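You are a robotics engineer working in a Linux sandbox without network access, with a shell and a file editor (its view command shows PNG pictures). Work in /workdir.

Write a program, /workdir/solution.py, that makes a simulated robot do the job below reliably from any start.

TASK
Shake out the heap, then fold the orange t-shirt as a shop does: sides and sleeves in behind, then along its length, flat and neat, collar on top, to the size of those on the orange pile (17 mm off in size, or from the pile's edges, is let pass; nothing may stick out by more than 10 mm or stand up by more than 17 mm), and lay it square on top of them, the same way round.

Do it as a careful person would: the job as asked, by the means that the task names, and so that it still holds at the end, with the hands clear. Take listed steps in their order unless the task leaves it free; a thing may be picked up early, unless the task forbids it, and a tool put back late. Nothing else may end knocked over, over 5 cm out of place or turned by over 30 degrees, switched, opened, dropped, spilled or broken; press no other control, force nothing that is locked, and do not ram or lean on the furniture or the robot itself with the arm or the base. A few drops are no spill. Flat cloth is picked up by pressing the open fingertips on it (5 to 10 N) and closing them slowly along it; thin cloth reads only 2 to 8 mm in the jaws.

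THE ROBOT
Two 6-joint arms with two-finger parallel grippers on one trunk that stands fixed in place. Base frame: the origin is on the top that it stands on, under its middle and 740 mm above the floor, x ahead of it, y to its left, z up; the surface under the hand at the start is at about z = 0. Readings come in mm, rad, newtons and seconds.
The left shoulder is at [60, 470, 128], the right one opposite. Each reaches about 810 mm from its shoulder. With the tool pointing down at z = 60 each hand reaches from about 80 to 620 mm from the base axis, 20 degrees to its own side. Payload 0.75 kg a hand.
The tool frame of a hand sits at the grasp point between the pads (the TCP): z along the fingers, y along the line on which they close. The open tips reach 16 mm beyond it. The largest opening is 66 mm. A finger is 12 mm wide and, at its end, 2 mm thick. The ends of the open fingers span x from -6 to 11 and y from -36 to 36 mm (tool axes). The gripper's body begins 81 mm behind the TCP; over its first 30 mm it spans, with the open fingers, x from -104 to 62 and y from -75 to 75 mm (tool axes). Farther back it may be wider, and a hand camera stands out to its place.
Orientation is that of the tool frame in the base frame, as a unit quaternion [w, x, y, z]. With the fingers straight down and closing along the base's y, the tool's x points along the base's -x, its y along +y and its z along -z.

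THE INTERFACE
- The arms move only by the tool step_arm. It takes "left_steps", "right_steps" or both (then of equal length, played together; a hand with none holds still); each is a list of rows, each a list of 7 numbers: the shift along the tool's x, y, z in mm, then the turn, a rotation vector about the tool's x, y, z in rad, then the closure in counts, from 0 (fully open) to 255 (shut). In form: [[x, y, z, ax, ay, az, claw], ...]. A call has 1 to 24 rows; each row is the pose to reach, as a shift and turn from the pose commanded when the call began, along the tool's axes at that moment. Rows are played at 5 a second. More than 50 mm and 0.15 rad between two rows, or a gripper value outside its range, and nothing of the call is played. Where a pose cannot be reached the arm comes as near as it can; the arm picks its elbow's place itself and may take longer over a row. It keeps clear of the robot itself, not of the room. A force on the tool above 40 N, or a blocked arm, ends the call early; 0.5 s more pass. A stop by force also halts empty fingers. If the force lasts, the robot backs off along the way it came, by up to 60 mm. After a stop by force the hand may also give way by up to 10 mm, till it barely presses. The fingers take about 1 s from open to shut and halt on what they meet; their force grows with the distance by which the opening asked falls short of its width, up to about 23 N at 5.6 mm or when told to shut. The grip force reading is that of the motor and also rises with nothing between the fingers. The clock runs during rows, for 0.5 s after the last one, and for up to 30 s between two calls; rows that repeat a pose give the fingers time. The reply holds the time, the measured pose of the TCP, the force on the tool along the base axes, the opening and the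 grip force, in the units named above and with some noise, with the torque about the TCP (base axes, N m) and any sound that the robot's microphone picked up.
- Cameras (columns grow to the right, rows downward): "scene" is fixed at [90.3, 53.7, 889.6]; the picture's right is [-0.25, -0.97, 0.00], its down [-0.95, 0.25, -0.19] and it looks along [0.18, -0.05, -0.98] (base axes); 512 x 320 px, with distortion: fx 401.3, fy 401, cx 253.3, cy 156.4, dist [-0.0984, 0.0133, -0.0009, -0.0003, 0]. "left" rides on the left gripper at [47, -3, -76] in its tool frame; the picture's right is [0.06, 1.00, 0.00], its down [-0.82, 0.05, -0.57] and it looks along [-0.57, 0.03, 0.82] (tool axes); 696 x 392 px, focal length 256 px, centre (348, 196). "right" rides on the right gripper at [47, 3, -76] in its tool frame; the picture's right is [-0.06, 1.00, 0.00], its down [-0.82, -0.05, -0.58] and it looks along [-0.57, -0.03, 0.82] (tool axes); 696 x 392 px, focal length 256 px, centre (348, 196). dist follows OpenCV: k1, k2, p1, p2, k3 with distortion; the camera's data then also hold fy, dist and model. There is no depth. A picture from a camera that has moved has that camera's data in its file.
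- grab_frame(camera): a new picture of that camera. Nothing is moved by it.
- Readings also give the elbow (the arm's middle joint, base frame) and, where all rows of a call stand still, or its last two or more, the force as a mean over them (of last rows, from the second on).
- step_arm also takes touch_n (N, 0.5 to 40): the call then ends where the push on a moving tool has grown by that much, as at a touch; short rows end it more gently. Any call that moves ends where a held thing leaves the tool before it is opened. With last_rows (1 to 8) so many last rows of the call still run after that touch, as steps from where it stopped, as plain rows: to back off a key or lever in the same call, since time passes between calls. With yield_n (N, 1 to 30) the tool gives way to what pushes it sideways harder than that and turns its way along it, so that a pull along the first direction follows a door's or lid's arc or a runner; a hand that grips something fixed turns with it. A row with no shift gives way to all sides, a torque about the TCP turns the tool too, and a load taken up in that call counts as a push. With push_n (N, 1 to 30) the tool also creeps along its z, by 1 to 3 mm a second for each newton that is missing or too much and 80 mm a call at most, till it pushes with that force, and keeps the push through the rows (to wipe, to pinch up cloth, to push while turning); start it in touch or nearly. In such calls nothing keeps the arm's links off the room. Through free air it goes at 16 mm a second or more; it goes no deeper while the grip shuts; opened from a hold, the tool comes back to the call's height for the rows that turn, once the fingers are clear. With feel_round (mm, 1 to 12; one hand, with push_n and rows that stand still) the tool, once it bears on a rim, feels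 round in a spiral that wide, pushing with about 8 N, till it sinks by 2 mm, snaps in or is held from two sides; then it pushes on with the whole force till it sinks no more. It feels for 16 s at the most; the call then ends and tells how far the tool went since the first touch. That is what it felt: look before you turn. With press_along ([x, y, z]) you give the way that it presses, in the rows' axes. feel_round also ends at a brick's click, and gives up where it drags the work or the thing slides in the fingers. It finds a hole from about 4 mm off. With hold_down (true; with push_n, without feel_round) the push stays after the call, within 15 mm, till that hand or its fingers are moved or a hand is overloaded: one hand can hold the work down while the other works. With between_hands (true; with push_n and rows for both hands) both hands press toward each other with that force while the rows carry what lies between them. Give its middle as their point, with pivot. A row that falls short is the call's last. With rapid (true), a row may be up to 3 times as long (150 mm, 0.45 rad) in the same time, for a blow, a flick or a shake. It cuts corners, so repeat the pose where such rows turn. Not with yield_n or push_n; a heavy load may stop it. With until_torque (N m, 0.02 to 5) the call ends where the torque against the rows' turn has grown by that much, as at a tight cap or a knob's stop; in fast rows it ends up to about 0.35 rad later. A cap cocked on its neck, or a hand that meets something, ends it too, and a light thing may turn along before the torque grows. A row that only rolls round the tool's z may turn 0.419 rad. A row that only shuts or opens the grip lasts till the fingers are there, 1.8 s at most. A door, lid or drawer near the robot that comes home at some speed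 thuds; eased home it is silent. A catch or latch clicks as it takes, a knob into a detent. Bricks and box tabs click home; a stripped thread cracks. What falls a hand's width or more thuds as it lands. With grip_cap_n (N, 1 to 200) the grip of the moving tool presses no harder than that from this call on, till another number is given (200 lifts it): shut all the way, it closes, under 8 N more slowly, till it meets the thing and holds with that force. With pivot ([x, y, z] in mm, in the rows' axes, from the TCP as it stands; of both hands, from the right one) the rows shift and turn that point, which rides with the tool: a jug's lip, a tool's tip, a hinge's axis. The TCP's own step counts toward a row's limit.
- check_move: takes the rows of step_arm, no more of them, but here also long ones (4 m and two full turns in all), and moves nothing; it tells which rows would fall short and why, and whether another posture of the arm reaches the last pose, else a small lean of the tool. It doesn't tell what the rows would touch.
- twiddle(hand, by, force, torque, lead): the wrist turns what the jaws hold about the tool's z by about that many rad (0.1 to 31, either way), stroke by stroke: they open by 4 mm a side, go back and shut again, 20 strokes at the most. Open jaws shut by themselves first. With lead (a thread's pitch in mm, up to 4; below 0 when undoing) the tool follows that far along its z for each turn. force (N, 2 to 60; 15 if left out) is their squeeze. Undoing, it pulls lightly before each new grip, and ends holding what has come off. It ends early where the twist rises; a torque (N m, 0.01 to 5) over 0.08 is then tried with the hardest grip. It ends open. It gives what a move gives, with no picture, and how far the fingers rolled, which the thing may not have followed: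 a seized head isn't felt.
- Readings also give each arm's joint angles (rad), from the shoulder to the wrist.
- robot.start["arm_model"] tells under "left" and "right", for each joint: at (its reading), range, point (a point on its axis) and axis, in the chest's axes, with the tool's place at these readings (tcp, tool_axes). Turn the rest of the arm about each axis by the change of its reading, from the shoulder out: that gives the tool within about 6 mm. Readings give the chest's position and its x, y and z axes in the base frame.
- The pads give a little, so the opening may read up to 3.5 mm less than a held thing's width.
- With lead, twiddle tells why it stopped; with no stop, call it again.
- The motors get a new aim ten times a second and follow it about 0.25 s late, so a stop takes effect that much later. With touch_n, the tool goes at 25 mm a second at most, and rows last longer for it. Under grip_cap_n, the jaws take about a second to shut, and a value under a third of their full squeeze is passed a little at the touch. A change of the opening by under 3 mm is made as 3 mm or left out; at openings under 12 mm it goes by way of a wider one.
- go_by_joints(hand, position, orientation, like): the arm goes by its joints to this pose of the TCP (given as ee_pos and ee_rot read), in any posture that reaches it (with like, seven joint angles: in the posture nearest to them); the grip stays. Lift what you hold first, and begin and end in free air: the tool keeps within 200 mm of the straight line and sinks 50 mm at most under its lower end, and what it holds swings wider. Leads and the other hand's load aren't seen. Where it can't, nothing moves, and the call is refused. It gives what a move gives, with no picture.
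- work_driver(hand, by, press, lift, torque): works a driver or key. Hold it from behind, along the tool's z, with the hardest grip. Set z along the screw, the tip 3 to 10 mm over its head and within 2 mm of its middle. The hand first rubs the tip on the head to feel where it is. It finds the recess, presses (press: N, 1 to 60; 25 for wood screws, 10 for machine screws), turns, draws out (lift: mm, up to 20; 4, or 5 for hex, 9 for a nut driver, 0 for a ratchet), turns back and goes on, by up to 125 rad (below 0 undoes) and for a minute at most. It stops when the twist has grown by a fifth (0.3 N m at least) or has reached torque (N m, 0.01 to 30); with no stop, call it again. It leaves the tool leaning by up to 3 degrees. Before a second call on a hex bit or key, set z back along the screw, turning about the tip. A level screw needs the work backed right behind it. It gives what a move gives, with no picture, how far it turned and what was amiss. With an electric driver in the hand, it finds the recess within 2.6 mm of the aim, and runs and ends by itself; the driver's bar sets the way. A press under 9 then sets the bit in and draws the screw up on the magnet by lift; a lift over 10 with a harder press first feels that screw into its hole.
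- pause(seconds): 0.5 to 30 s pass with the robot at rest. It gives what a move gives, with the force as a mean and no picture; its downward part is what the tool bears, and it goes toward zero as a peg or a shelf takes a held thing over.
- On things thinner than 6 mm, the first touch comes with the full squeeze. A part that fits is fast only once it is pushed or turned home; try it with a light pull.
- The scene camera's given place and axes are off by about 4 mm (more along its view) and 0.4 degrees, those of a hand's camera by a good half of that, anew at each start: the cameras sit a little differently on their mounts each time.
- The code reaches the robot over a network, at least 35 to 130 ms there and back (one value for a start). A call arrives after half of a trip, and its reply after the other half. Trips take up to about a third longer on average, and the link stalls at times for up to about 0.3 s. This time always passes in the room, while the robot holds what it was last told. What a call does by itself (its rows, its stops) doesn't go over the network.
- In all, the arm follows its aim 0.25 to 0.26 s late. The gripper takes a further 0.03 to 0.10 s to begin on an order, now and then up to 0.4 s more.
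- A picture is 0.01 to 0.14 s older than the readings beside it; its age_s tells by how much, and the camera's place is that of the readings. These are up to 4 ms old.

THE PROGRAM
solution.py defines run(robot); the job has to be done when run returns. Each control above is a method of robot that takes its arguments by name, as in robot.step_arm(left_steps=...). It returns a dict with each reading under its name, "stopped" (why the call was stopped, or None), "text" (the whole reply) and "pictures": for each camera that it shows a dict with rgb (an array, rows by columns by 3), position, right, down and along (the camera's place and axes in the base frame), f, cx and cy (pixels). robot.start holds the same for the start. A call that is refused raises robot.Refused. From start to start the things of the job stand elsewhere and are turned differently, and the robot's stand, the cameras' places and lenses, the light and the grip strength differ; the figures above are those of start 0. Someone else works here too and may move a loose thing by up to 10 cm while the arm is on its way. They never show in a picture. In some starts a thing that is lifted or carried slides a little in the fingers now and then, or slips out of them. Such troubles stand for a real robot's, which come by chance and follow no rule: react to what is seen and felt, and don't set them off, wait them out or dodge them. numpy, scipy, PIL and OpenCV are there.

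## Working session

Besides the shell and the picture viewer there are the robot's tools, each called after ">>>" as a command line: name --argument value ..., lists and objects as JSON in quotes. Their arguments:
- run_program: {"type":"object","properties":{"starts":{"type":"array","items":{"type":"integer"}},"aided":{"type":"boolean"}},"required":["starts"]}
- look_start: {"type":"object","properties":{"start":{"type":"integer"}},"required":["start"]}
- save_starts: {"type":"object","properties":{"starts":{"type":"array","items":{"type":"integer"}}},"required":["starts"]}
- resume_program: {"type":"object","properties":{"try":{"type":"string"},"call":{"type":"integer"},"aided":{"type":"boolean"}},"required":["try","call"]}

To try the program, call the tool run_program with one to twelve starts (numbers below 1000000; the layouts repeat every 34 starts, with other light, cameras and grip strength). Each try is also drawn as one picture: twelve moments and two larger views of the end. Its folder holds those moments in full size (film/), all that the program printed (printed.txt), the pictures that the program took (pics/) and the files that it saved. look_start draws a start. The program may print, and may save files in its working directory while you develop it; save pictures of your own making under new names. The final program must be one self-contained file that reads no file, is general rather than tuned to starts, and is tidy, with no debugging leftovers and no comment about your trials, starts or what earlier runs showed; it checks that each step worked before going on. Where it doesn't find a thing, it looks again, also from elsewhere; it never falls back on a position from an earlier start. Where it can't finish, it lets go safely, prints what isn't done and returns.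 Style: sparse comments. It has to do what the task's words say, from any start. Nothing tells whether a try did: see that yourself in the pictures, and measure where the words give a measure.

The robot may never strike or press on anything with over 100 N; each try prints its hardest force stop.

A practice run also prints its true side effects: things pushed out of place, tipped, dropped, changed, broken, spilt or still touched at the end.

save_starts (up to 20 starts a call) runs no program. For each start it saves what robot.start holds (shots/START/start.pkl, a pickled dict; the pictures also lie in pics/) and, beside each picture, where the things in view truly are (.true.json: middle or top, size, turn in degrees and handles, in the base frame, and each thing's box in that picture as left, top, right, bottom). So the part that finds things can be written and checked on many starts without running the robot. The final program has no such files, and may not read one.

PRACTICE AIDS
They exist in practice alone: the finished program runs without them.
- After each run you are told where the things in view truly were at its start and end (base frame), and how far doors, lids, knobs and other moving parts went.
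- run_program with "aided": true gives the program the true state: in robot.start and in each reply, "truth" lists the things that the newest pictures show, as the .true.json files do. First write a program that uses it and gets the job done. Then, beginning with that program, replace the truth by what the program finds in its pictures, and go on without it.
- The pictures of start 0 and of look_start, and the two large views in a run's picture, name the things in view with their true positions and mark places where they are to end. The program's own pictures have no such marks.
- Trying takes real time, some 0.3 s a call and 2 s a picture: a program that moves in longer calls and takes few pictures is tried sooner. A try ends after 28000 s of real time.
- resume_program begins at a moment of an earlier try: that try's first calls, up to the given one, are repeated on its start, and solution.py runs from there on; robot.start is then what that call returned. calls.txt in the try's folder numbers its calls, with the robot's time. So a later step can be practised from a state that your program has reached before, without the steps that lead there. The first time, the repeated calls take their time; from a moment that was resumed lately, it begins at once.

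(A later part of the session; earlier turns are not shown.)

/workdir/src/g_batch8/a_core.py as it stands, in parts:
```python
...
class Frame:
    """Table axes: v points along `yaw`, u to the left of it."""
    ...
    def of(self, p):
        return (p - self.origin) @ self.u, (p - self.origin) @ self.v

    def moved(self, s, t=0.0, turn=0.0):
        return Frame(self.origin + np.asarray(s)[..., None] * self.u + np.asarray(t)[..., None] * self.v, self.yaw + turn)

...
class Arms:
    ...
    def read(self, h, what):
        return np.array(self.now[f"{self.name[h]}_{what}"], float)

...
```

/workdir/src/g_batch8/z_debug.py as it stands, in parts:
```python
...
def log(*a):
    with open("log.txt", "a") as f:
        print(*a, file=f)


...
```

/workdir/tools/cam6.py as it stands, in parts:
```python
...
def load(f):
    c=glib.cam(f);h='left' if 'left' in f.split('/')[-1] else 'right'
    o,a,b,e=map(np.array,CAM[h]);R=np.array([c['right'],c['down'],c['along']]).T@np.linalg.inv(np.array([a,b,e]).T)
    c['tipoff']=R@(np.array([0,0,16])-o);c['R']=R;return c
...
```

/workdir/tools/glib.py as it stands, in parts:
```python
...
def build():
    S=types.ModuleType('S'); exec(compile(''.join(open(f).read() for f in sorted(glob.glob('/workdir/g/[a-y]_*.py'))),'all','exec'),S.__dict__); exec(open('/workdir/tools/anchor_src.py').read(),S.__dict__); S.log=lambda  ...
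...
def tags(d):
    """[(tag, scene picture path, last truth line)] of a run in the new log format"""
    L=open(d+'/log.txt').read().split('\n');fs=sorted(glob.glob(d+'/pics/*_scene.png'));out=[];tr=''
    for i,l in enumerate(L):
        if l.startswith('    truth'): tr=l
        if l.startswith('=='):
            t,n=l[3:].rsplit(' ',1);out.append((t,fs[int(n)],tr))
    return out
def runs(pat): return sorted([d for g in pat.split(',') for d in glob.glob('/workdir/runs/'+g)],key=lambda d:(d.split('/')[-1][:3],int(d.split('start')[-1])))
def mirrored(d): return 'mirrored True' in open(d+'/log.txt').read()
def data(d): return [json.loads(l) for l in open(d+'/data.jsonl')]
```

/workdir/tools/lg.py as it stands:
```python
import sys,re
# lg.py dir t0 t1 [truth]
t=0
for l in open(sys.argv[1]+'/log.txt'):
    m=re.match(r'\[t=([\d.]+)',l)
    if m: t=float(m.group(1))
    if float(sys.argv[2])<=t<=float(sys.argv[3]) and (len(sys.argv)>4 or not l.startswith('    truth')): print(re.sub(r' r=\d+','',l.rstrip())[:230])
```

View /workdir/view/a.png

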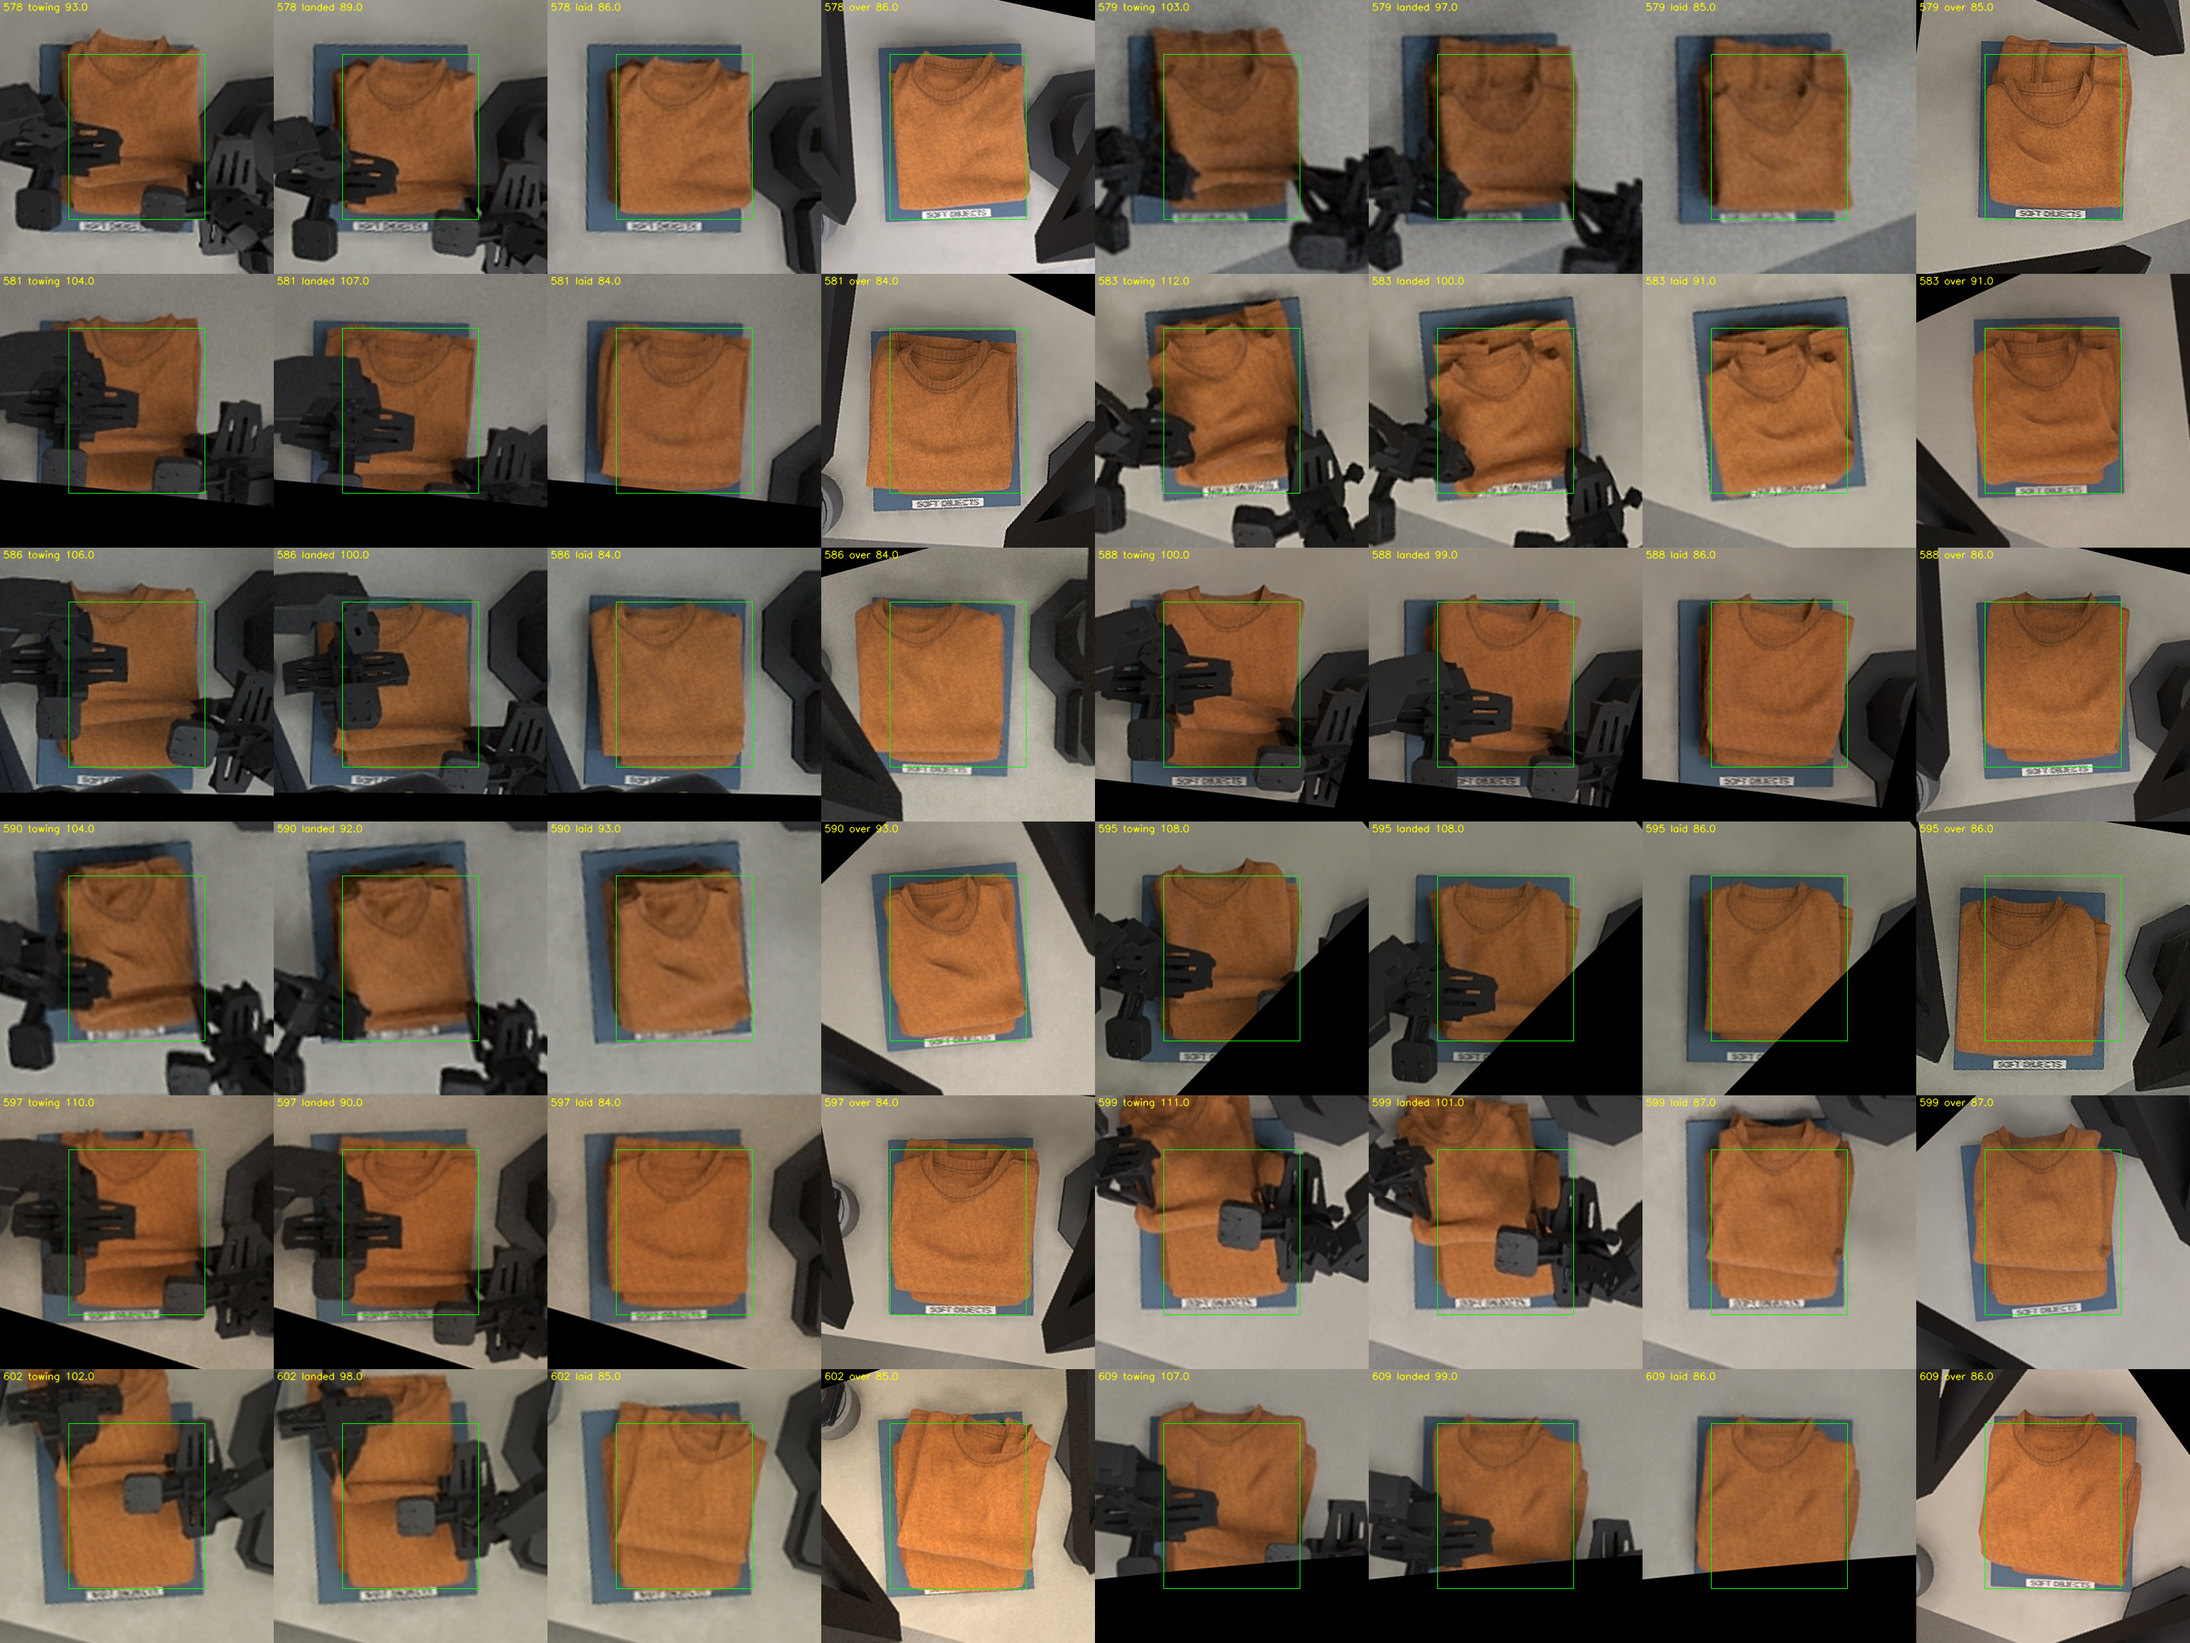

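```bash
cd /workdir; cat tools/glib.py; cat tools/mont.py; ls runs/031_start579/pics | tail -60 | tr '\n' ' '; grep -n "==" runs/031_start579/log.txt | tr '\n' ' '; python3 tools/lg.py runs/031_start579 168 196 | cut -c1-230
```

```text
import sys,glob,json,numpy as np,cv2,types
sys.path.insert(0,'/workdir/tools')
from mont import mont
def build():
    S=types.ModuleType('S'); exec(compile(''.join(open(f).read() for f in sorted(glob.glob('/workdir/g/[a-y]_*.py'))),'all','exec'),S.__dict__); exec(open('/workdir/tools/anchor_src.py').read(),S.__dict__); S.log=lambda *a:None; return S
def cam(p,mirror=False):
    c=json.load(open(p.replace('.png','.json')))
    for k in ('position','right','down','along'): c[k]=np.array(c[k],float)*([1,-1,1] if mirror else 1)
    c['rgb']=cv2.imread(p)[...,::-1].copy(); return c
SHOTS=sorted(int(d.split('/')[-1]) for d in glob.glob('/workdir/shots/*'))
def truth(n): return json.load(open(f'/workdir/shots/{n}/pics/000_scene.true.json'))['things']
def tagged(d):
    L=open(d+'/log.txt').read().split('\n');tags=['start']+[l[3:].strip() for l in L if l.startswith('==')]
    return dict(zip(tags,sorted(glob.glob(d+'/pics/*_scene.png'))))
def tags(d):
    """[(tag, scene picture path, last truth line)] of a run in the new log format"""
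    L=open(d+'/log.txt').read().split('\n');fs=sorted(glob.glob(d+'/pics/*_scene.png'));out=[];tr=''
    for i,l in enumerate(L):
        if l.startswith('    truth'): tr=l
        if l.startswith('=='):
            t,n=l[3:].rsplit(' ',1);out.append((t,fs[int(n)],tr))
    return out
def runs(pat): return sorted([d for g in pat.split(',') for d in glob.glob('/workdir/runs/'+g)],key=lambda d:(d.split('/')[-1][:3],int(d.split('start')[-1])))
def mirrored(d): return 'mirrored True' in open(d+'/log.txt').read()
def data(d): return [json.loads(l) for l in open(d+'/data.jsonl')]
import cv2,numpy as np,sys
def mont(ims,cols,out,labels=None,scale=1):
    ims=[cv2.resize(i,None,fx=scale,fy=scale,interpolation=cv2.INTER_AREA if scale<1 else cv2.INTER_CUBIC) if scale!=1 else i.copy() for i in ims]
    h=max(i.shape[0] for i in ims);w=max(i.shape[1] for i in ims)
    rows=(len(ims)+cols-1)//cols
    M=np.zeros((rows*h,cols*w,3),np.uint8)
    for k,i in enumerate(ims):
        if labels: cv2.putText(i,str(labels[k]),(4,14),0,0.45,(0,255,255),1,cv2.LINE_AA)
        M[k//cols*h:k//cols*h+i.shape[0],k%cols*w:k%cols*w+i.shape[1]]=i
    cv2.imwrite(out,M)
if __name__=='__main__':
    out=sys.argv[1];cols=int(sys.argv[2]);sc=float(sys.argv[3]);fs=sys.argv[4:]
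    mont([cv2.imread(f) for f in fs],cols,out,['/'.join(f.split('/')[-3:]).replace('pics/','') for f in fs],sc)
120_left.json 120_left.png 121_right.json 121_right.png 123_scene.json 123_scene.png 125_scene.json 125_scene.png 127_scene.json 127_scene.png 128_left.json 128_left.png 129_right.json 129_right.png 132_scene.json 132_scene.png 133_left.json 133_left.png 134_right.json 134_right.png 138_scene.json 138_scene.png 140_left.json 140_left.png 141_right.json 141_right.png 145_left.json 145_left.png 146_right.json 146_right.png 148_scene.json 148_scene.png 150_scene.json 150_scene.png 153_scene.json 153_scene.png 154_left.json 154_left.png 156_scene.json 156_scene.png 157_left.json 157_left.png 159_scene.json 159_scene.png 160_left.json 160_left.png 162_scene.json 162_scene.png 164_scene.json 164_scene.png 165_left.json 165_left.png 166_right.json 166_right.png 172_scene.json 172_scene.png 174_left.json 174_left.png 176_scene.json 176_scene.png 23:== heap 4 62:== dropped 5 91:== flat 6 123:== flat 7 155:== flat 8 174:== flap 9 181:== strip 10 198:== dragged 11 202:== rolling 12 205:== rolled 13 210:== folded 14 217:== stack 15 236:== towed 16 239:== towed 17 244:== towing 18 248:== towing 19 252:== towing 20 256:== towed 21 259:== landed 22 270:== laid 23 277:== end 24 [t=169.0] 21r  | l [300,530,250] e[-1,0,-5] op 65.9 F[6,1,4] | r [300,-530,250] e[2,-5,1] op 65.9 F[-4,1,-4]
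== strip 10
size 432 182 stray 2 2 [ 292. -363.] 0.16
drag 170 cost 44
    strain 0
[t=174.8] 22r  | l [305,39,27] e[1,3,2] op 56.2 F[1,-1,3] | r [156,23,27] e[4,-4,15] op 55.9 F[0,2,3]
    align left [6. 3.] rim -1.5
    align right [-2.  9.] rim -0.5
[t=179.3] 17r ['push_n'] | l [311,45,13] e[-5,-3,-9] op 3.3 F[-1,3,7] | r [145,35,13] e[10,-3,-5] op 6.7 F[-1,-3,9]
[t=180.1] 1r  | l [304,41,30] e[-3,8,-18] op 3.0 F[0,0,-4] | r [151,34,30] e[3,-10,-16] op 5.2 F[1,-1,-4]
GRIP left op 3.0 in 22 side -2
GRIP right op 5.2 in 17 side 1
held [[396.0, 72.0], [403.0, -72.0]]
[t=183.0] 8r  | l [288,183,115] e[-2,1,-4] op 3.0 F[7,-6,0] | r [128,172,115] e[-1,-4,8] op 3.7 F[0,2,4]
== dragged 11
moved [201. -17.] -0.045
[t=185.3] 7r  | l [303,35,70] e[-1,8,2] op 3.0 F[-8,10,0] | r [144,18,70] e[1,-4,-8] op 3.7 F[0,7,-2]
== rolling 12
[t=187.3] 6r  | l [316,-82,70] e[-2,6,-22] op 3.0 F[6,-14,1] | r [157,-100,70] e[1,-3,-2] op 3.7 F[0,7,-4]
== rolled 13
[t=189.3] 4r  | l [324,-149,28] e[0,7,-1] op 2.6 F[-6,12,1] | r [165,-166,28] e[2,-3,4] op 3.7 F[-1,3,1]
[t=190.3] 2r  | l [324,-159,21] e[-2,3,-6] op 2.6 F[3,-11,7] | r [163,-166,16] e[4,-2,8] op 3.7 F[0,0,4]
== folded 14
[t=192.2] 5r  | l [330,-203,34] e[-3,5,-3] op 28.1 F[-5,10,1] | r [167,-201,28] e[1,-2,-1] op 28.1 F[0,7,-4]
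[t=193.4] 3r  | l [322,-183,124] e[-2,3,-29] op 28.1 F[5,-11,-1] | r [167,-201,118] e[1,-7,-7] op 28.1 F[-1,2,-6]
```

```bash
cd /workdir; cat > tools/third.py <<'E'
import sys,re; sys.path.insert(0,'/workdir/tools')
import numpy as np,glib
S=glib.build()
for d in glib.runs(sys.argv[1]):
    L=open(d+'/log.txt').read().split('\n');m=np.array([1,-1,1]) if glib.mirrored(d) else np.ones(3)
    idx=[i for i,l in enumerate(L) if l.startswith('== strip')]
    if not idx: continue
    i0=idx[-1];g=re.match(r'size (\d+) (\d+).*\[\s*(-?[\d.]+)\s+(-?[\d.]+)\s*\] (-?[\d.]+)',L[i0+1]);F=S.Frame((float(g[3]),float(g[4])),float(g[5]))
    print(d[5:],'len',g[1],g[2],re.search(r"'low': \d+",L[0])[0],[l for l in L[i0:] if l.startswith(('moved','held'))][:2],[l.split()[1]+l[l.index('['):l.index(']')+1] for l in L[i0:] if l.startswith('    align')][:2])
    G=F
    for t,p,_ in glib.tags(d):
        if t in ('strip','dragged','rolling','rolled','folded','stack'):
            import json
            tr=[x for x in json.load(open(p.replace('.png','.true.json')))['things'] if x['name']=='orange t-shirt'] if __import__('os').path.exists(p.replace('.png','.true.json')) else None
            if not tr: print(t,'none');continue
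            tr=tr[0];f=lambda P:[[int(round(v)) for v in F.of((np.array(q)*m)[:2])]+[int(q[2])] for q in P]
            print('   ',t.ljust(8),str(('hem',f(tr['own_corners'][:2]),'neck',f([tr['neck']]),'corners',[c[:2] for c in f([list(c)+[0] for c in tr['corners']])])).replace(' ','').replace("'",' '))
E
python3 tools/third.py '031_start579'; ls runs/031_start579/pics/*true* | head -3; grep -c truth runs/031_start579/log.txt; python3 - <<'E'
import json
D=[json.loads(l) for l in open('/workdir/runs/031_start579/data.jsonl')]
print([ (round(r['time']),len(r.get('truth') or [])) for r in D][-50:])
E
```

```text
dir/runs/031_start579 len 432 182 'low': 70 ['held [[396.0, 72.0], [403.0, -72.0]]', 'moved [201. -17.] -0.045'] ['left[6. 3.]', 'right[-2.  9.]']
strip none
dragged none
rolling none
rolled none
folded none
stack none
89
[(113, 4), (117, 4), (122, 4), (127, 4), (128, 4), (130, 4), (132, 4), (133, 3), (137, 4), (138, 4), (140, 4), (141, 4), (145, 4), (150, 4), (155, 4), (156, 4), (160, 4), (161, 4), (163, 4), (164, 4), (169, 4), (175, 4), (179, 4), (180, 4), (183, 4), (185, 4), (187, 4), (189, 4), (190, 4), (192, 1), (193, 1), (199, 4), (207, 4), (211, 4), (212, 4), (213, 4), (217, 4), (222, 4), (224, 4), (226, 4), (227, 4), (228, 4), (229, 4), (231, 4), (232, 4), (234, 4), (236, 4), (241, 4), (245, 4), (248, 4)]ls: cannot access 'runs/031_start579/pics/*true*': No such file or directory
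```

```bash
cd /workdir; cat > tools/third.py <<'E'
import sys,re; sys.path.insert(0,'/workdir/tools')
import numpy as np,glib
S=glib.build()
def states(d):
    """tag -> the record of the call before it (the last round)"""
    L=open(d+'/log.txt').read().split('\n');D=glib.data(d);k=-1;out={}
    for l in L:
        if l.startswith('[t='): k+=1
        if l.startswith('=='): out.setdefault(l.split()[1],[]).append(k)
    return L,D,out
def shirt(r,m):
    t=[x for x in r.get('truth') or [] if x['name']=='orange t-shirt']
    if not t: return None
    t=t[0];return dict(hem=np.array(t['own_corners'][:2])*m,cuff=np.array(t['own_corners'][2:])*m,neck=np.array(t['neck'])*m,corners=np.array(t['corners'])[:,:2]*m[:2],top=t['top_z'])
if __name__=='__main__':
  for d in glib.runs(sys.argv[1]):
    L,D,T=states(d);m=np.array([1,-1,1]) if glib.mirrored(d) else np.ones(3)
    idx=[i for i,l in enumerate(L) if l.startswith('== strip')]
    if not idx: continue
    i0=idx[-1];g=re.match(r'size (\d+) (\d+).*\[\s*(-?[\d.]+)\s+(-?[\d.]+)\s*\] (-?[\d.]+)',L[i0+1]);F=S.Frame((float(g[3]),float(g[4])),float(g[5]))
    print(d[-3:],'len',g[1],g[2],re.search(r"'low': \d+",L[0])[0],*[l for l in L[i0:] if l.startswith(('moved','held'))][:2],*[l.split()[1]+l[l.index('['):l.index(']')+1] for l in L[i0:] if l.startswith('    align')][:2])
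    mv=[l for l in L[i0:] if l.startswith('moved')][0];a=[float(x) for x in re.findall(r'-?[\d.]+',mv)];G=F.moved(a[0],a[1],a[2])
    for t in ('strip','dragged','rolled','folded','stack'):
        if t not in T: continue
        r=D[T[t][-1]];s=shirt(r,m);H=F if t=='strip' else G
        if not s: continue
        f=lambda P:str([[int(round(v)) for v in H.of(q[:2])] for q in P]).replace(' ','')
        nm={'left':'right','right':'left'} if m[1]<0 else {'left':'left','right':'right'}
        from scipy.spatial.transform import Rotation as Ro
        tip=[(np.array(r[nm[h]+'_ee_pos'])+16*Ro.from_quat(np.roll(r[nm[h]+'_ee_rot'],-1)).as_matrix()[:,2])*m for h in ('left','right')]
        print('   ',t.ljust(8),'hem',f(s['hem']),'neck',f([s['neck']]),int(s['neck'][2]),'corners',f(sorted(s['corners'],key=lambda q:H.of(q)[0])),'tips',f(tip) if t not in('strip','stack') else '',[int(q[2]) for q in tip] if t=='folded' else '')
E
python3 tools/third.py '031_*'
```

```text
578 len 429 180 'low': 70 held [[388.0, 67.0], [394.0, -68.0]] moved [250. -12.] -0.019 left[1. 8.] right[-2. 10.]
    strip    hem [[4,-15],[7,52]] neck [[426,2]] 2 corners [[-2,-88],[6,83],[408,85],[417,-71]] tips  
    dragged  hem [[7,-21],[10,48]] neck [[362,3]] 121 corners [[3,-96],[5,87],[351,93],[353,-86]] tips [[349,78],[352,-68]] 
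    rolled   hem [[7,-21],[8,48]] neck [[95,-5]] 73 corners [[3,-96],[4,87],[211,95],[213,-93]] tips [[91,72],[82,-75]] 
    folded   hem [[-18,-28],[-25,42]] neck [[19,2]] 30 corners [[-33,77],[-13,-103],[152,112],[175,-76]] tips [[13,72],[13,-70]] [20, 32]
    stack    hem [[-18,-27],[-25,43]] neck [[-17,2]] 30 corners [[-35,75],[-13,-103],[154,112],[177,-75]] tips  
579 len 432 182 'low': 70 held [[396.0, 72.0], [403.0, -72.0]] moved [201. -17.] -0.045 left[6. 3.] right[-2.  9.]
    strip    hem [[2,41],[7,-34]] neck [[425,6]] 2 corners [[1,93],[4,-82],[414,92],[418,-86]] tips  
    dragged  hem [[2,39],[8,-38]] neck [[359,10]] 122 corners [[2,93],[5,-86],[345,-89],[372,68]] tips [[344,82],[346,-77]] 
    rolled   hem [[-36,35],[-28,-42]] neck [[85,12]] 67 corners [[-38,89],[-30,-92],[192,97],[195,-90]] tips [[82,81],[73,-77]] 
    folded   hem [[-90,26],[-75,-49]] neck [[11,12]] 34 corners [[-97,79],[-72,-99],[119,111],[145,-75]] tips [[2,80],[7,-76]] [15, 24]
    stack    hem [[-91,29],[-77,-47]] neck [[-31,14]] 16 corners [[-97,82],[-74,-98],[123,112],[147,-75]] tips  
581 len 435 186 'low': 55 held [[400.0, 68.0], [404.0, -69.0]] moved [266. -16.] -0.068 left[ 1. 10.] right[-6. 13.]
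    strip    hem [[1,-62],[14,45]] neck [[428,-1]] 2 corners [[2,80],[9,-102],[423,-79],[423,82]] tips  
    dragged  hem [[-1,-62],[14,47]] neck [[372,-2]] 116 corners [[3,82],[5,-100],[357,-87],[376,86]] tips [[371,72],[361,-77]] 
    rolled   hem [[-1,-61],[14,49]] neck [[80,4]] 58 corners [[2,-100],[8,90],[207,-94],[210,95]] tips [[77,78],[72,-71]] 
    folded   hem [[-40,-61],[-25,50]] neck [[23,7]] 33 corners [[-36,-100],[-33,88],[160,-93],[162,100]] tips [[12,76],[16,-73]] [18, 20]
    stack    hem [[-40,-61],[-25,50]] neck [[-20,7]] 9 corners [[-35,-101],[-32,88],[162,-91],[166,99]] tips  
583 len 423 179 'low': 55 held [[389.0, 68.0], [388.0, -63.0]] moved [244. -20.] -0.068 left[ -8. -10.] right[-19.   9.]
    strip    hem [[2,30],[6,-67]] neck [[415,2]] 2 corners [[-5,71],[-2,-104],[395,76],[425,-54]] tips  
    dragged  hem [[2,31],[3,-65]] neck [[363,-2]] 120 corners [[-8,73],[-4,-101],[341,-87],[355,75]] tips [[345,60],[346,-88]] 
    rolled   hem [[-37,37],[-38,-59]] neck [[68,3]] 62 corners [[-47,-96],[-46,78],[151,-99],[180,77]] tips [[48,62],[60,-87]] 
    folded   hem [[-68,39],[-67,-60]] neck [[2,4]] 28 corners [[-76,81],[-75,-98],[115,-91],[124,92]] tips [[-19,62],[5,-86]] [20, 24]
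    stack    hem [[-84,30],[-75,-68]] neck [[-24,3]] 31 corners [[-95,71],[-79,-105],[104,102],[113,-80]] tips  
586 len 437 181 'low': 100 held [[399.0, 65.0], [403.0, -71.0]] moved [201.   8.] 0.015 left[19. -1.] right[12. -6.]
    strip    hem [[-5,-29],[26,34]] neck [[427,-6]] 2 corners [[-3,-65],[12,70],[424,80],[429,-62]] tips  
    dragged  hem [[-4,-34],[25,28]] neck [[347,-6]] 135 corners [[-2,-72],[11,65],[344,-91],[351,85]] tips [[333,90],[330,-67]] 
    rolled   hem [[-3,-35],[26,27]] neck [[110,-10]] 121 corners [[-1,-73],[10,64],[213,107],[220,-86]] tips [[113,90],[97,-65]] 
    folded   hem [[-14,-37],[11,27]] neck [[5,-11]] 44 corners [[-5,-101],[16,100],[176,-92],[177,95]] tips [[10,88],[-3,-66]] [17, 21]
    stack    hem [[-16,-36],[9,23]] neck [[-31,-23]] 5 corners [[-28,-93],[-27,78],[176,96],[177,-92]] tips  
588 len 432 181 'low': 100 held [[390.0, 67.0], [398.0, -68.0]] moved [247. -20.] -0.045 left[3. 5.] right[-1.  6.]
    strip    hem [[-3,-29],[10,35]] neck [[424,9]] 2 corners [[-1,87],[-1,-83],[418,-71],[436,60]] tips  
    dragged  hem [[-2,-28],[11,37]] neck [[362,6]] 127 corners [[0,-90],[1,89],[353,-88],[356,95]] tips [[353,85],[353,-67]] 
    rolled   hem [[-1,-28],[12,36]] neck [[117,-2]] 111 corners [[2,89],[2,-92],[218,-84],[220,96]] tips [[119,82],[108,-73]] 
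    folded   hem [[-7,-30],[3,36]] neck [[19,-1]] 34 corners [[-6,90],[-2,-94],[176,100],[177,-83]] tips [[16,78],[10,-71]] [17, 20]
    stack    hem [[-7,-30],[4,32]] neck [[-31,-2]] 6 corners [[-24,71],[-7,-95],[176,100],[178,-84]] tips  
590 len 423 168 'low': 100 held [[402.0, 67.0], [398.0, -65.0]] moved [169.  16.] 0.03 left[-6.  8.] right[-5. 10.]
    strip    hem [[14,27],[14,-44]] neck [[429,12]] 4 corners [[6,-80],[9,81],[415,-71],[436,57]] tips  
    dragged  hem [[14,29],[11,-43]] neck [[386,2]] 104 corners [[4,-79],[9,84],[371,-68],[392,61]] tips [[373,62],[356,-75]] 
    rolled   hem [[14,28],[12,-43]] neck [[111,9]] 99 corners [[6,-80],[8,83],[212,-86],[219,78]] tips [[102,70],[92,-71]] 
    folded   hem [[-48,21],[-41,-49]] neck [[-1,8]] 32 corners [[-59,77],[-45,-83],[131,91],[145,-74]] tips [[-14,68],[-8,-75]] [23, 15]
    stack    hem [[-47,10],[-37,-57]] neck [[-55,3]] 30 corners [[-63,66],[-37,-94],[125,100],[156,-62]] tips  
595 len 429 183 'low': 70 held [[393.0, 64.0], [395.0, -72.0]] moved [205. -11.] -0.023 left[ 5. -2.] right[8. 8.]
    strip    hem [[-9,-47],[3,65]] neck [[417,-3]] 2 corners [[-5,80],[8,-96],[414,-73],[416,70]] tips  
    dragged  hem [[-7,-46],[5,65]] neck [[346,-3]] 118 corners [[-3,81],[12,-98],[324,-88],[335,96]] tips [[331,77],[331,-65]] 
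    rolled   hem [[-9,-46],[3,65]] neck [[86,-4]] 73 corners [[-5,81],[8,-98],[200,-94],[206,93]] tips [[77,74],[78,-71]] 
    folded   hem [[-28,-43],[-28,53]] neck [[10,2]] 33 corners [[-30,80],[-10,-98],[147,106],[162,-81]] tips [[-5,73],[6,-66]] [18, 19]
    stack    hem [[-31,-51],[-32,50]] neck [[-46,-9]] 2 corners [[-52,64],[-9,-106],[145,107],[164,-80]] tips  
597 len 433 181 'low': 55 held [[398.0, 68.0], [400.0, -71.0]] moved [164.  20.] 0.049 left[0. 4.] right[-11.  -9.]
    strip    hem [[-1,-44],[17,39]] neck [[427,0]] 2 corners [[0,69],[2,-94],[427,-72],[442,49]] tips  
    dragged  hem [[-1,-43],[17,37]] neck [[367,-2]] 115 corners [[1,-94],[9,77],[358,-106],[378,59]] tips [[359,68],[349,-95]] 
    rolled   hem [[-13,-44],[4,37]] neck [[73,2]] 61 corners [[-11,70],[-10,-95],[194,88],[202,-98]] tips [[72,71],[47,-90]] 
    folded   hem [[-44,-48],[-36,31]] neck [[14,4]] 36 corners [[-48,69],[-39,-99],[146,98],[160,-88]] tips [[6,73],[-4,-87]] [17, 25]
    stack    hem [[-44,-47],[-35,32]] neck [[-25,7]] 17 corners [[-47,70],[-38,-98],[148,97],[160,-89]] tips  
599 len 428 172 'low': 70 held [[401.0, 65.0], [393.0, -61.0]] moved [304. -18.] -0.086 left[-1. -1.] right[ 1. -9.]
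    strip    hem [[14,24],[2,-42]] neck [[416,9]] 2 corners [[-3,81],[-2,-85],[431,62],[432,-44]] tips  
    dragged  hem [[15,23],[3,-42]] neck [[340,2]] 121 corners [[-1,-86],[0,81],[321,-81],[348,78]] tips [[345,57],[312,-76]] 
    rolled   hem [[7,26],[-5,-40]] neck [[70,10]] 67 corners [[-11,-90],[-9,82],[191,-97],[203,87]] tips [[68,67],[61,-68]] 
    folded   hem [[-53,31],[-57,-40]] neck [[-2,10]] 29 corners [[-62,87],[-60,-89],[134,-86],[135,100]] tips [[-7,66],[-8,-66]] [20, 26]
    stack    hem [[-70,23],[-64,-48]] neck [[-68,10]] 17 corners [[-88,77],[-60,-97],[107,119],[134,-64]] tips  
602 len 430 184 'low': 70 held [[398.0, 75.0], [395.0, -55.0]] moved [139.  -1.] -0.019 left[-1.  0.] right[4. 6.]
    strip    hem [[-1,-32],[8,60]] neck [[422,17]] 2 corners [[1,-92],[1,105],[417,83],[429,-36]] tips  
    dragged  hem [[-1,-31],[11,59]] neck [[352,16]] 116 corners [[-1,-91],[6,104],[334,-75],[364,70]] tips [[340,75],[333,-53]] 
    rolled   hem [[-4,-31],[8,60]] neck [[80,16]] 73 corners [[-3,-93],[2,105],[198,-92],[203,88]] tips [[73,78],[76,-52]] 
    folded   hem [[-57,-30],[-48,67]] neck [[7,18]] 30 corners [[-57,-90],[-54,109],[139,97],[141,-87]] tips [[-3,79],[4,-55]] [22, 19]
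    stack    hem [[-69,-42],[-77,54]] neck [[-27,16]] 26 corners [[-88,96],[-58,-102],[106,117],[140,-64]] tips  
609 len 425 193 'low': 100 held [[365.0, 66.0], [387.0, -74.0]] moved [229. -12.] -0.049 left[ 9. -4.] right[ 5. -2.]
    strip    hem [[-18,-52],[-4,73]] neck [[410,5]] 2 corners [[-14,-96],[-11,77],[401,-82],[414,59]] tips  
    dragged  hem [[-17,-53],[-1,72]] neck [[351,-15]] 126 corners [[-13,-97],[-9,75],[325,-105],[366,39]] tips [[311,76],[326,-81]] 
    rolled   hem [[-14,-54],[-3,73]] neck [[123,-17]] 108 corners [[-10,74],[-9,-99],[199,98],[201,-97]] tips [[115,79],[95,-77]] 
    folded   hem [[-26,-47],[-15,78]] neck [[16,-9]] 44 corners [[-24,-92],[-13,89],[155,-99],[161,109]] tips [[14,80],[-4,-72]] [20, 20]
    stack    hem [[-27,-52],[-23,76]] neck [[-56,-3]] 2 corners [[-46,79],[-42,-89],[149,116],[158,-90]] tips  
```

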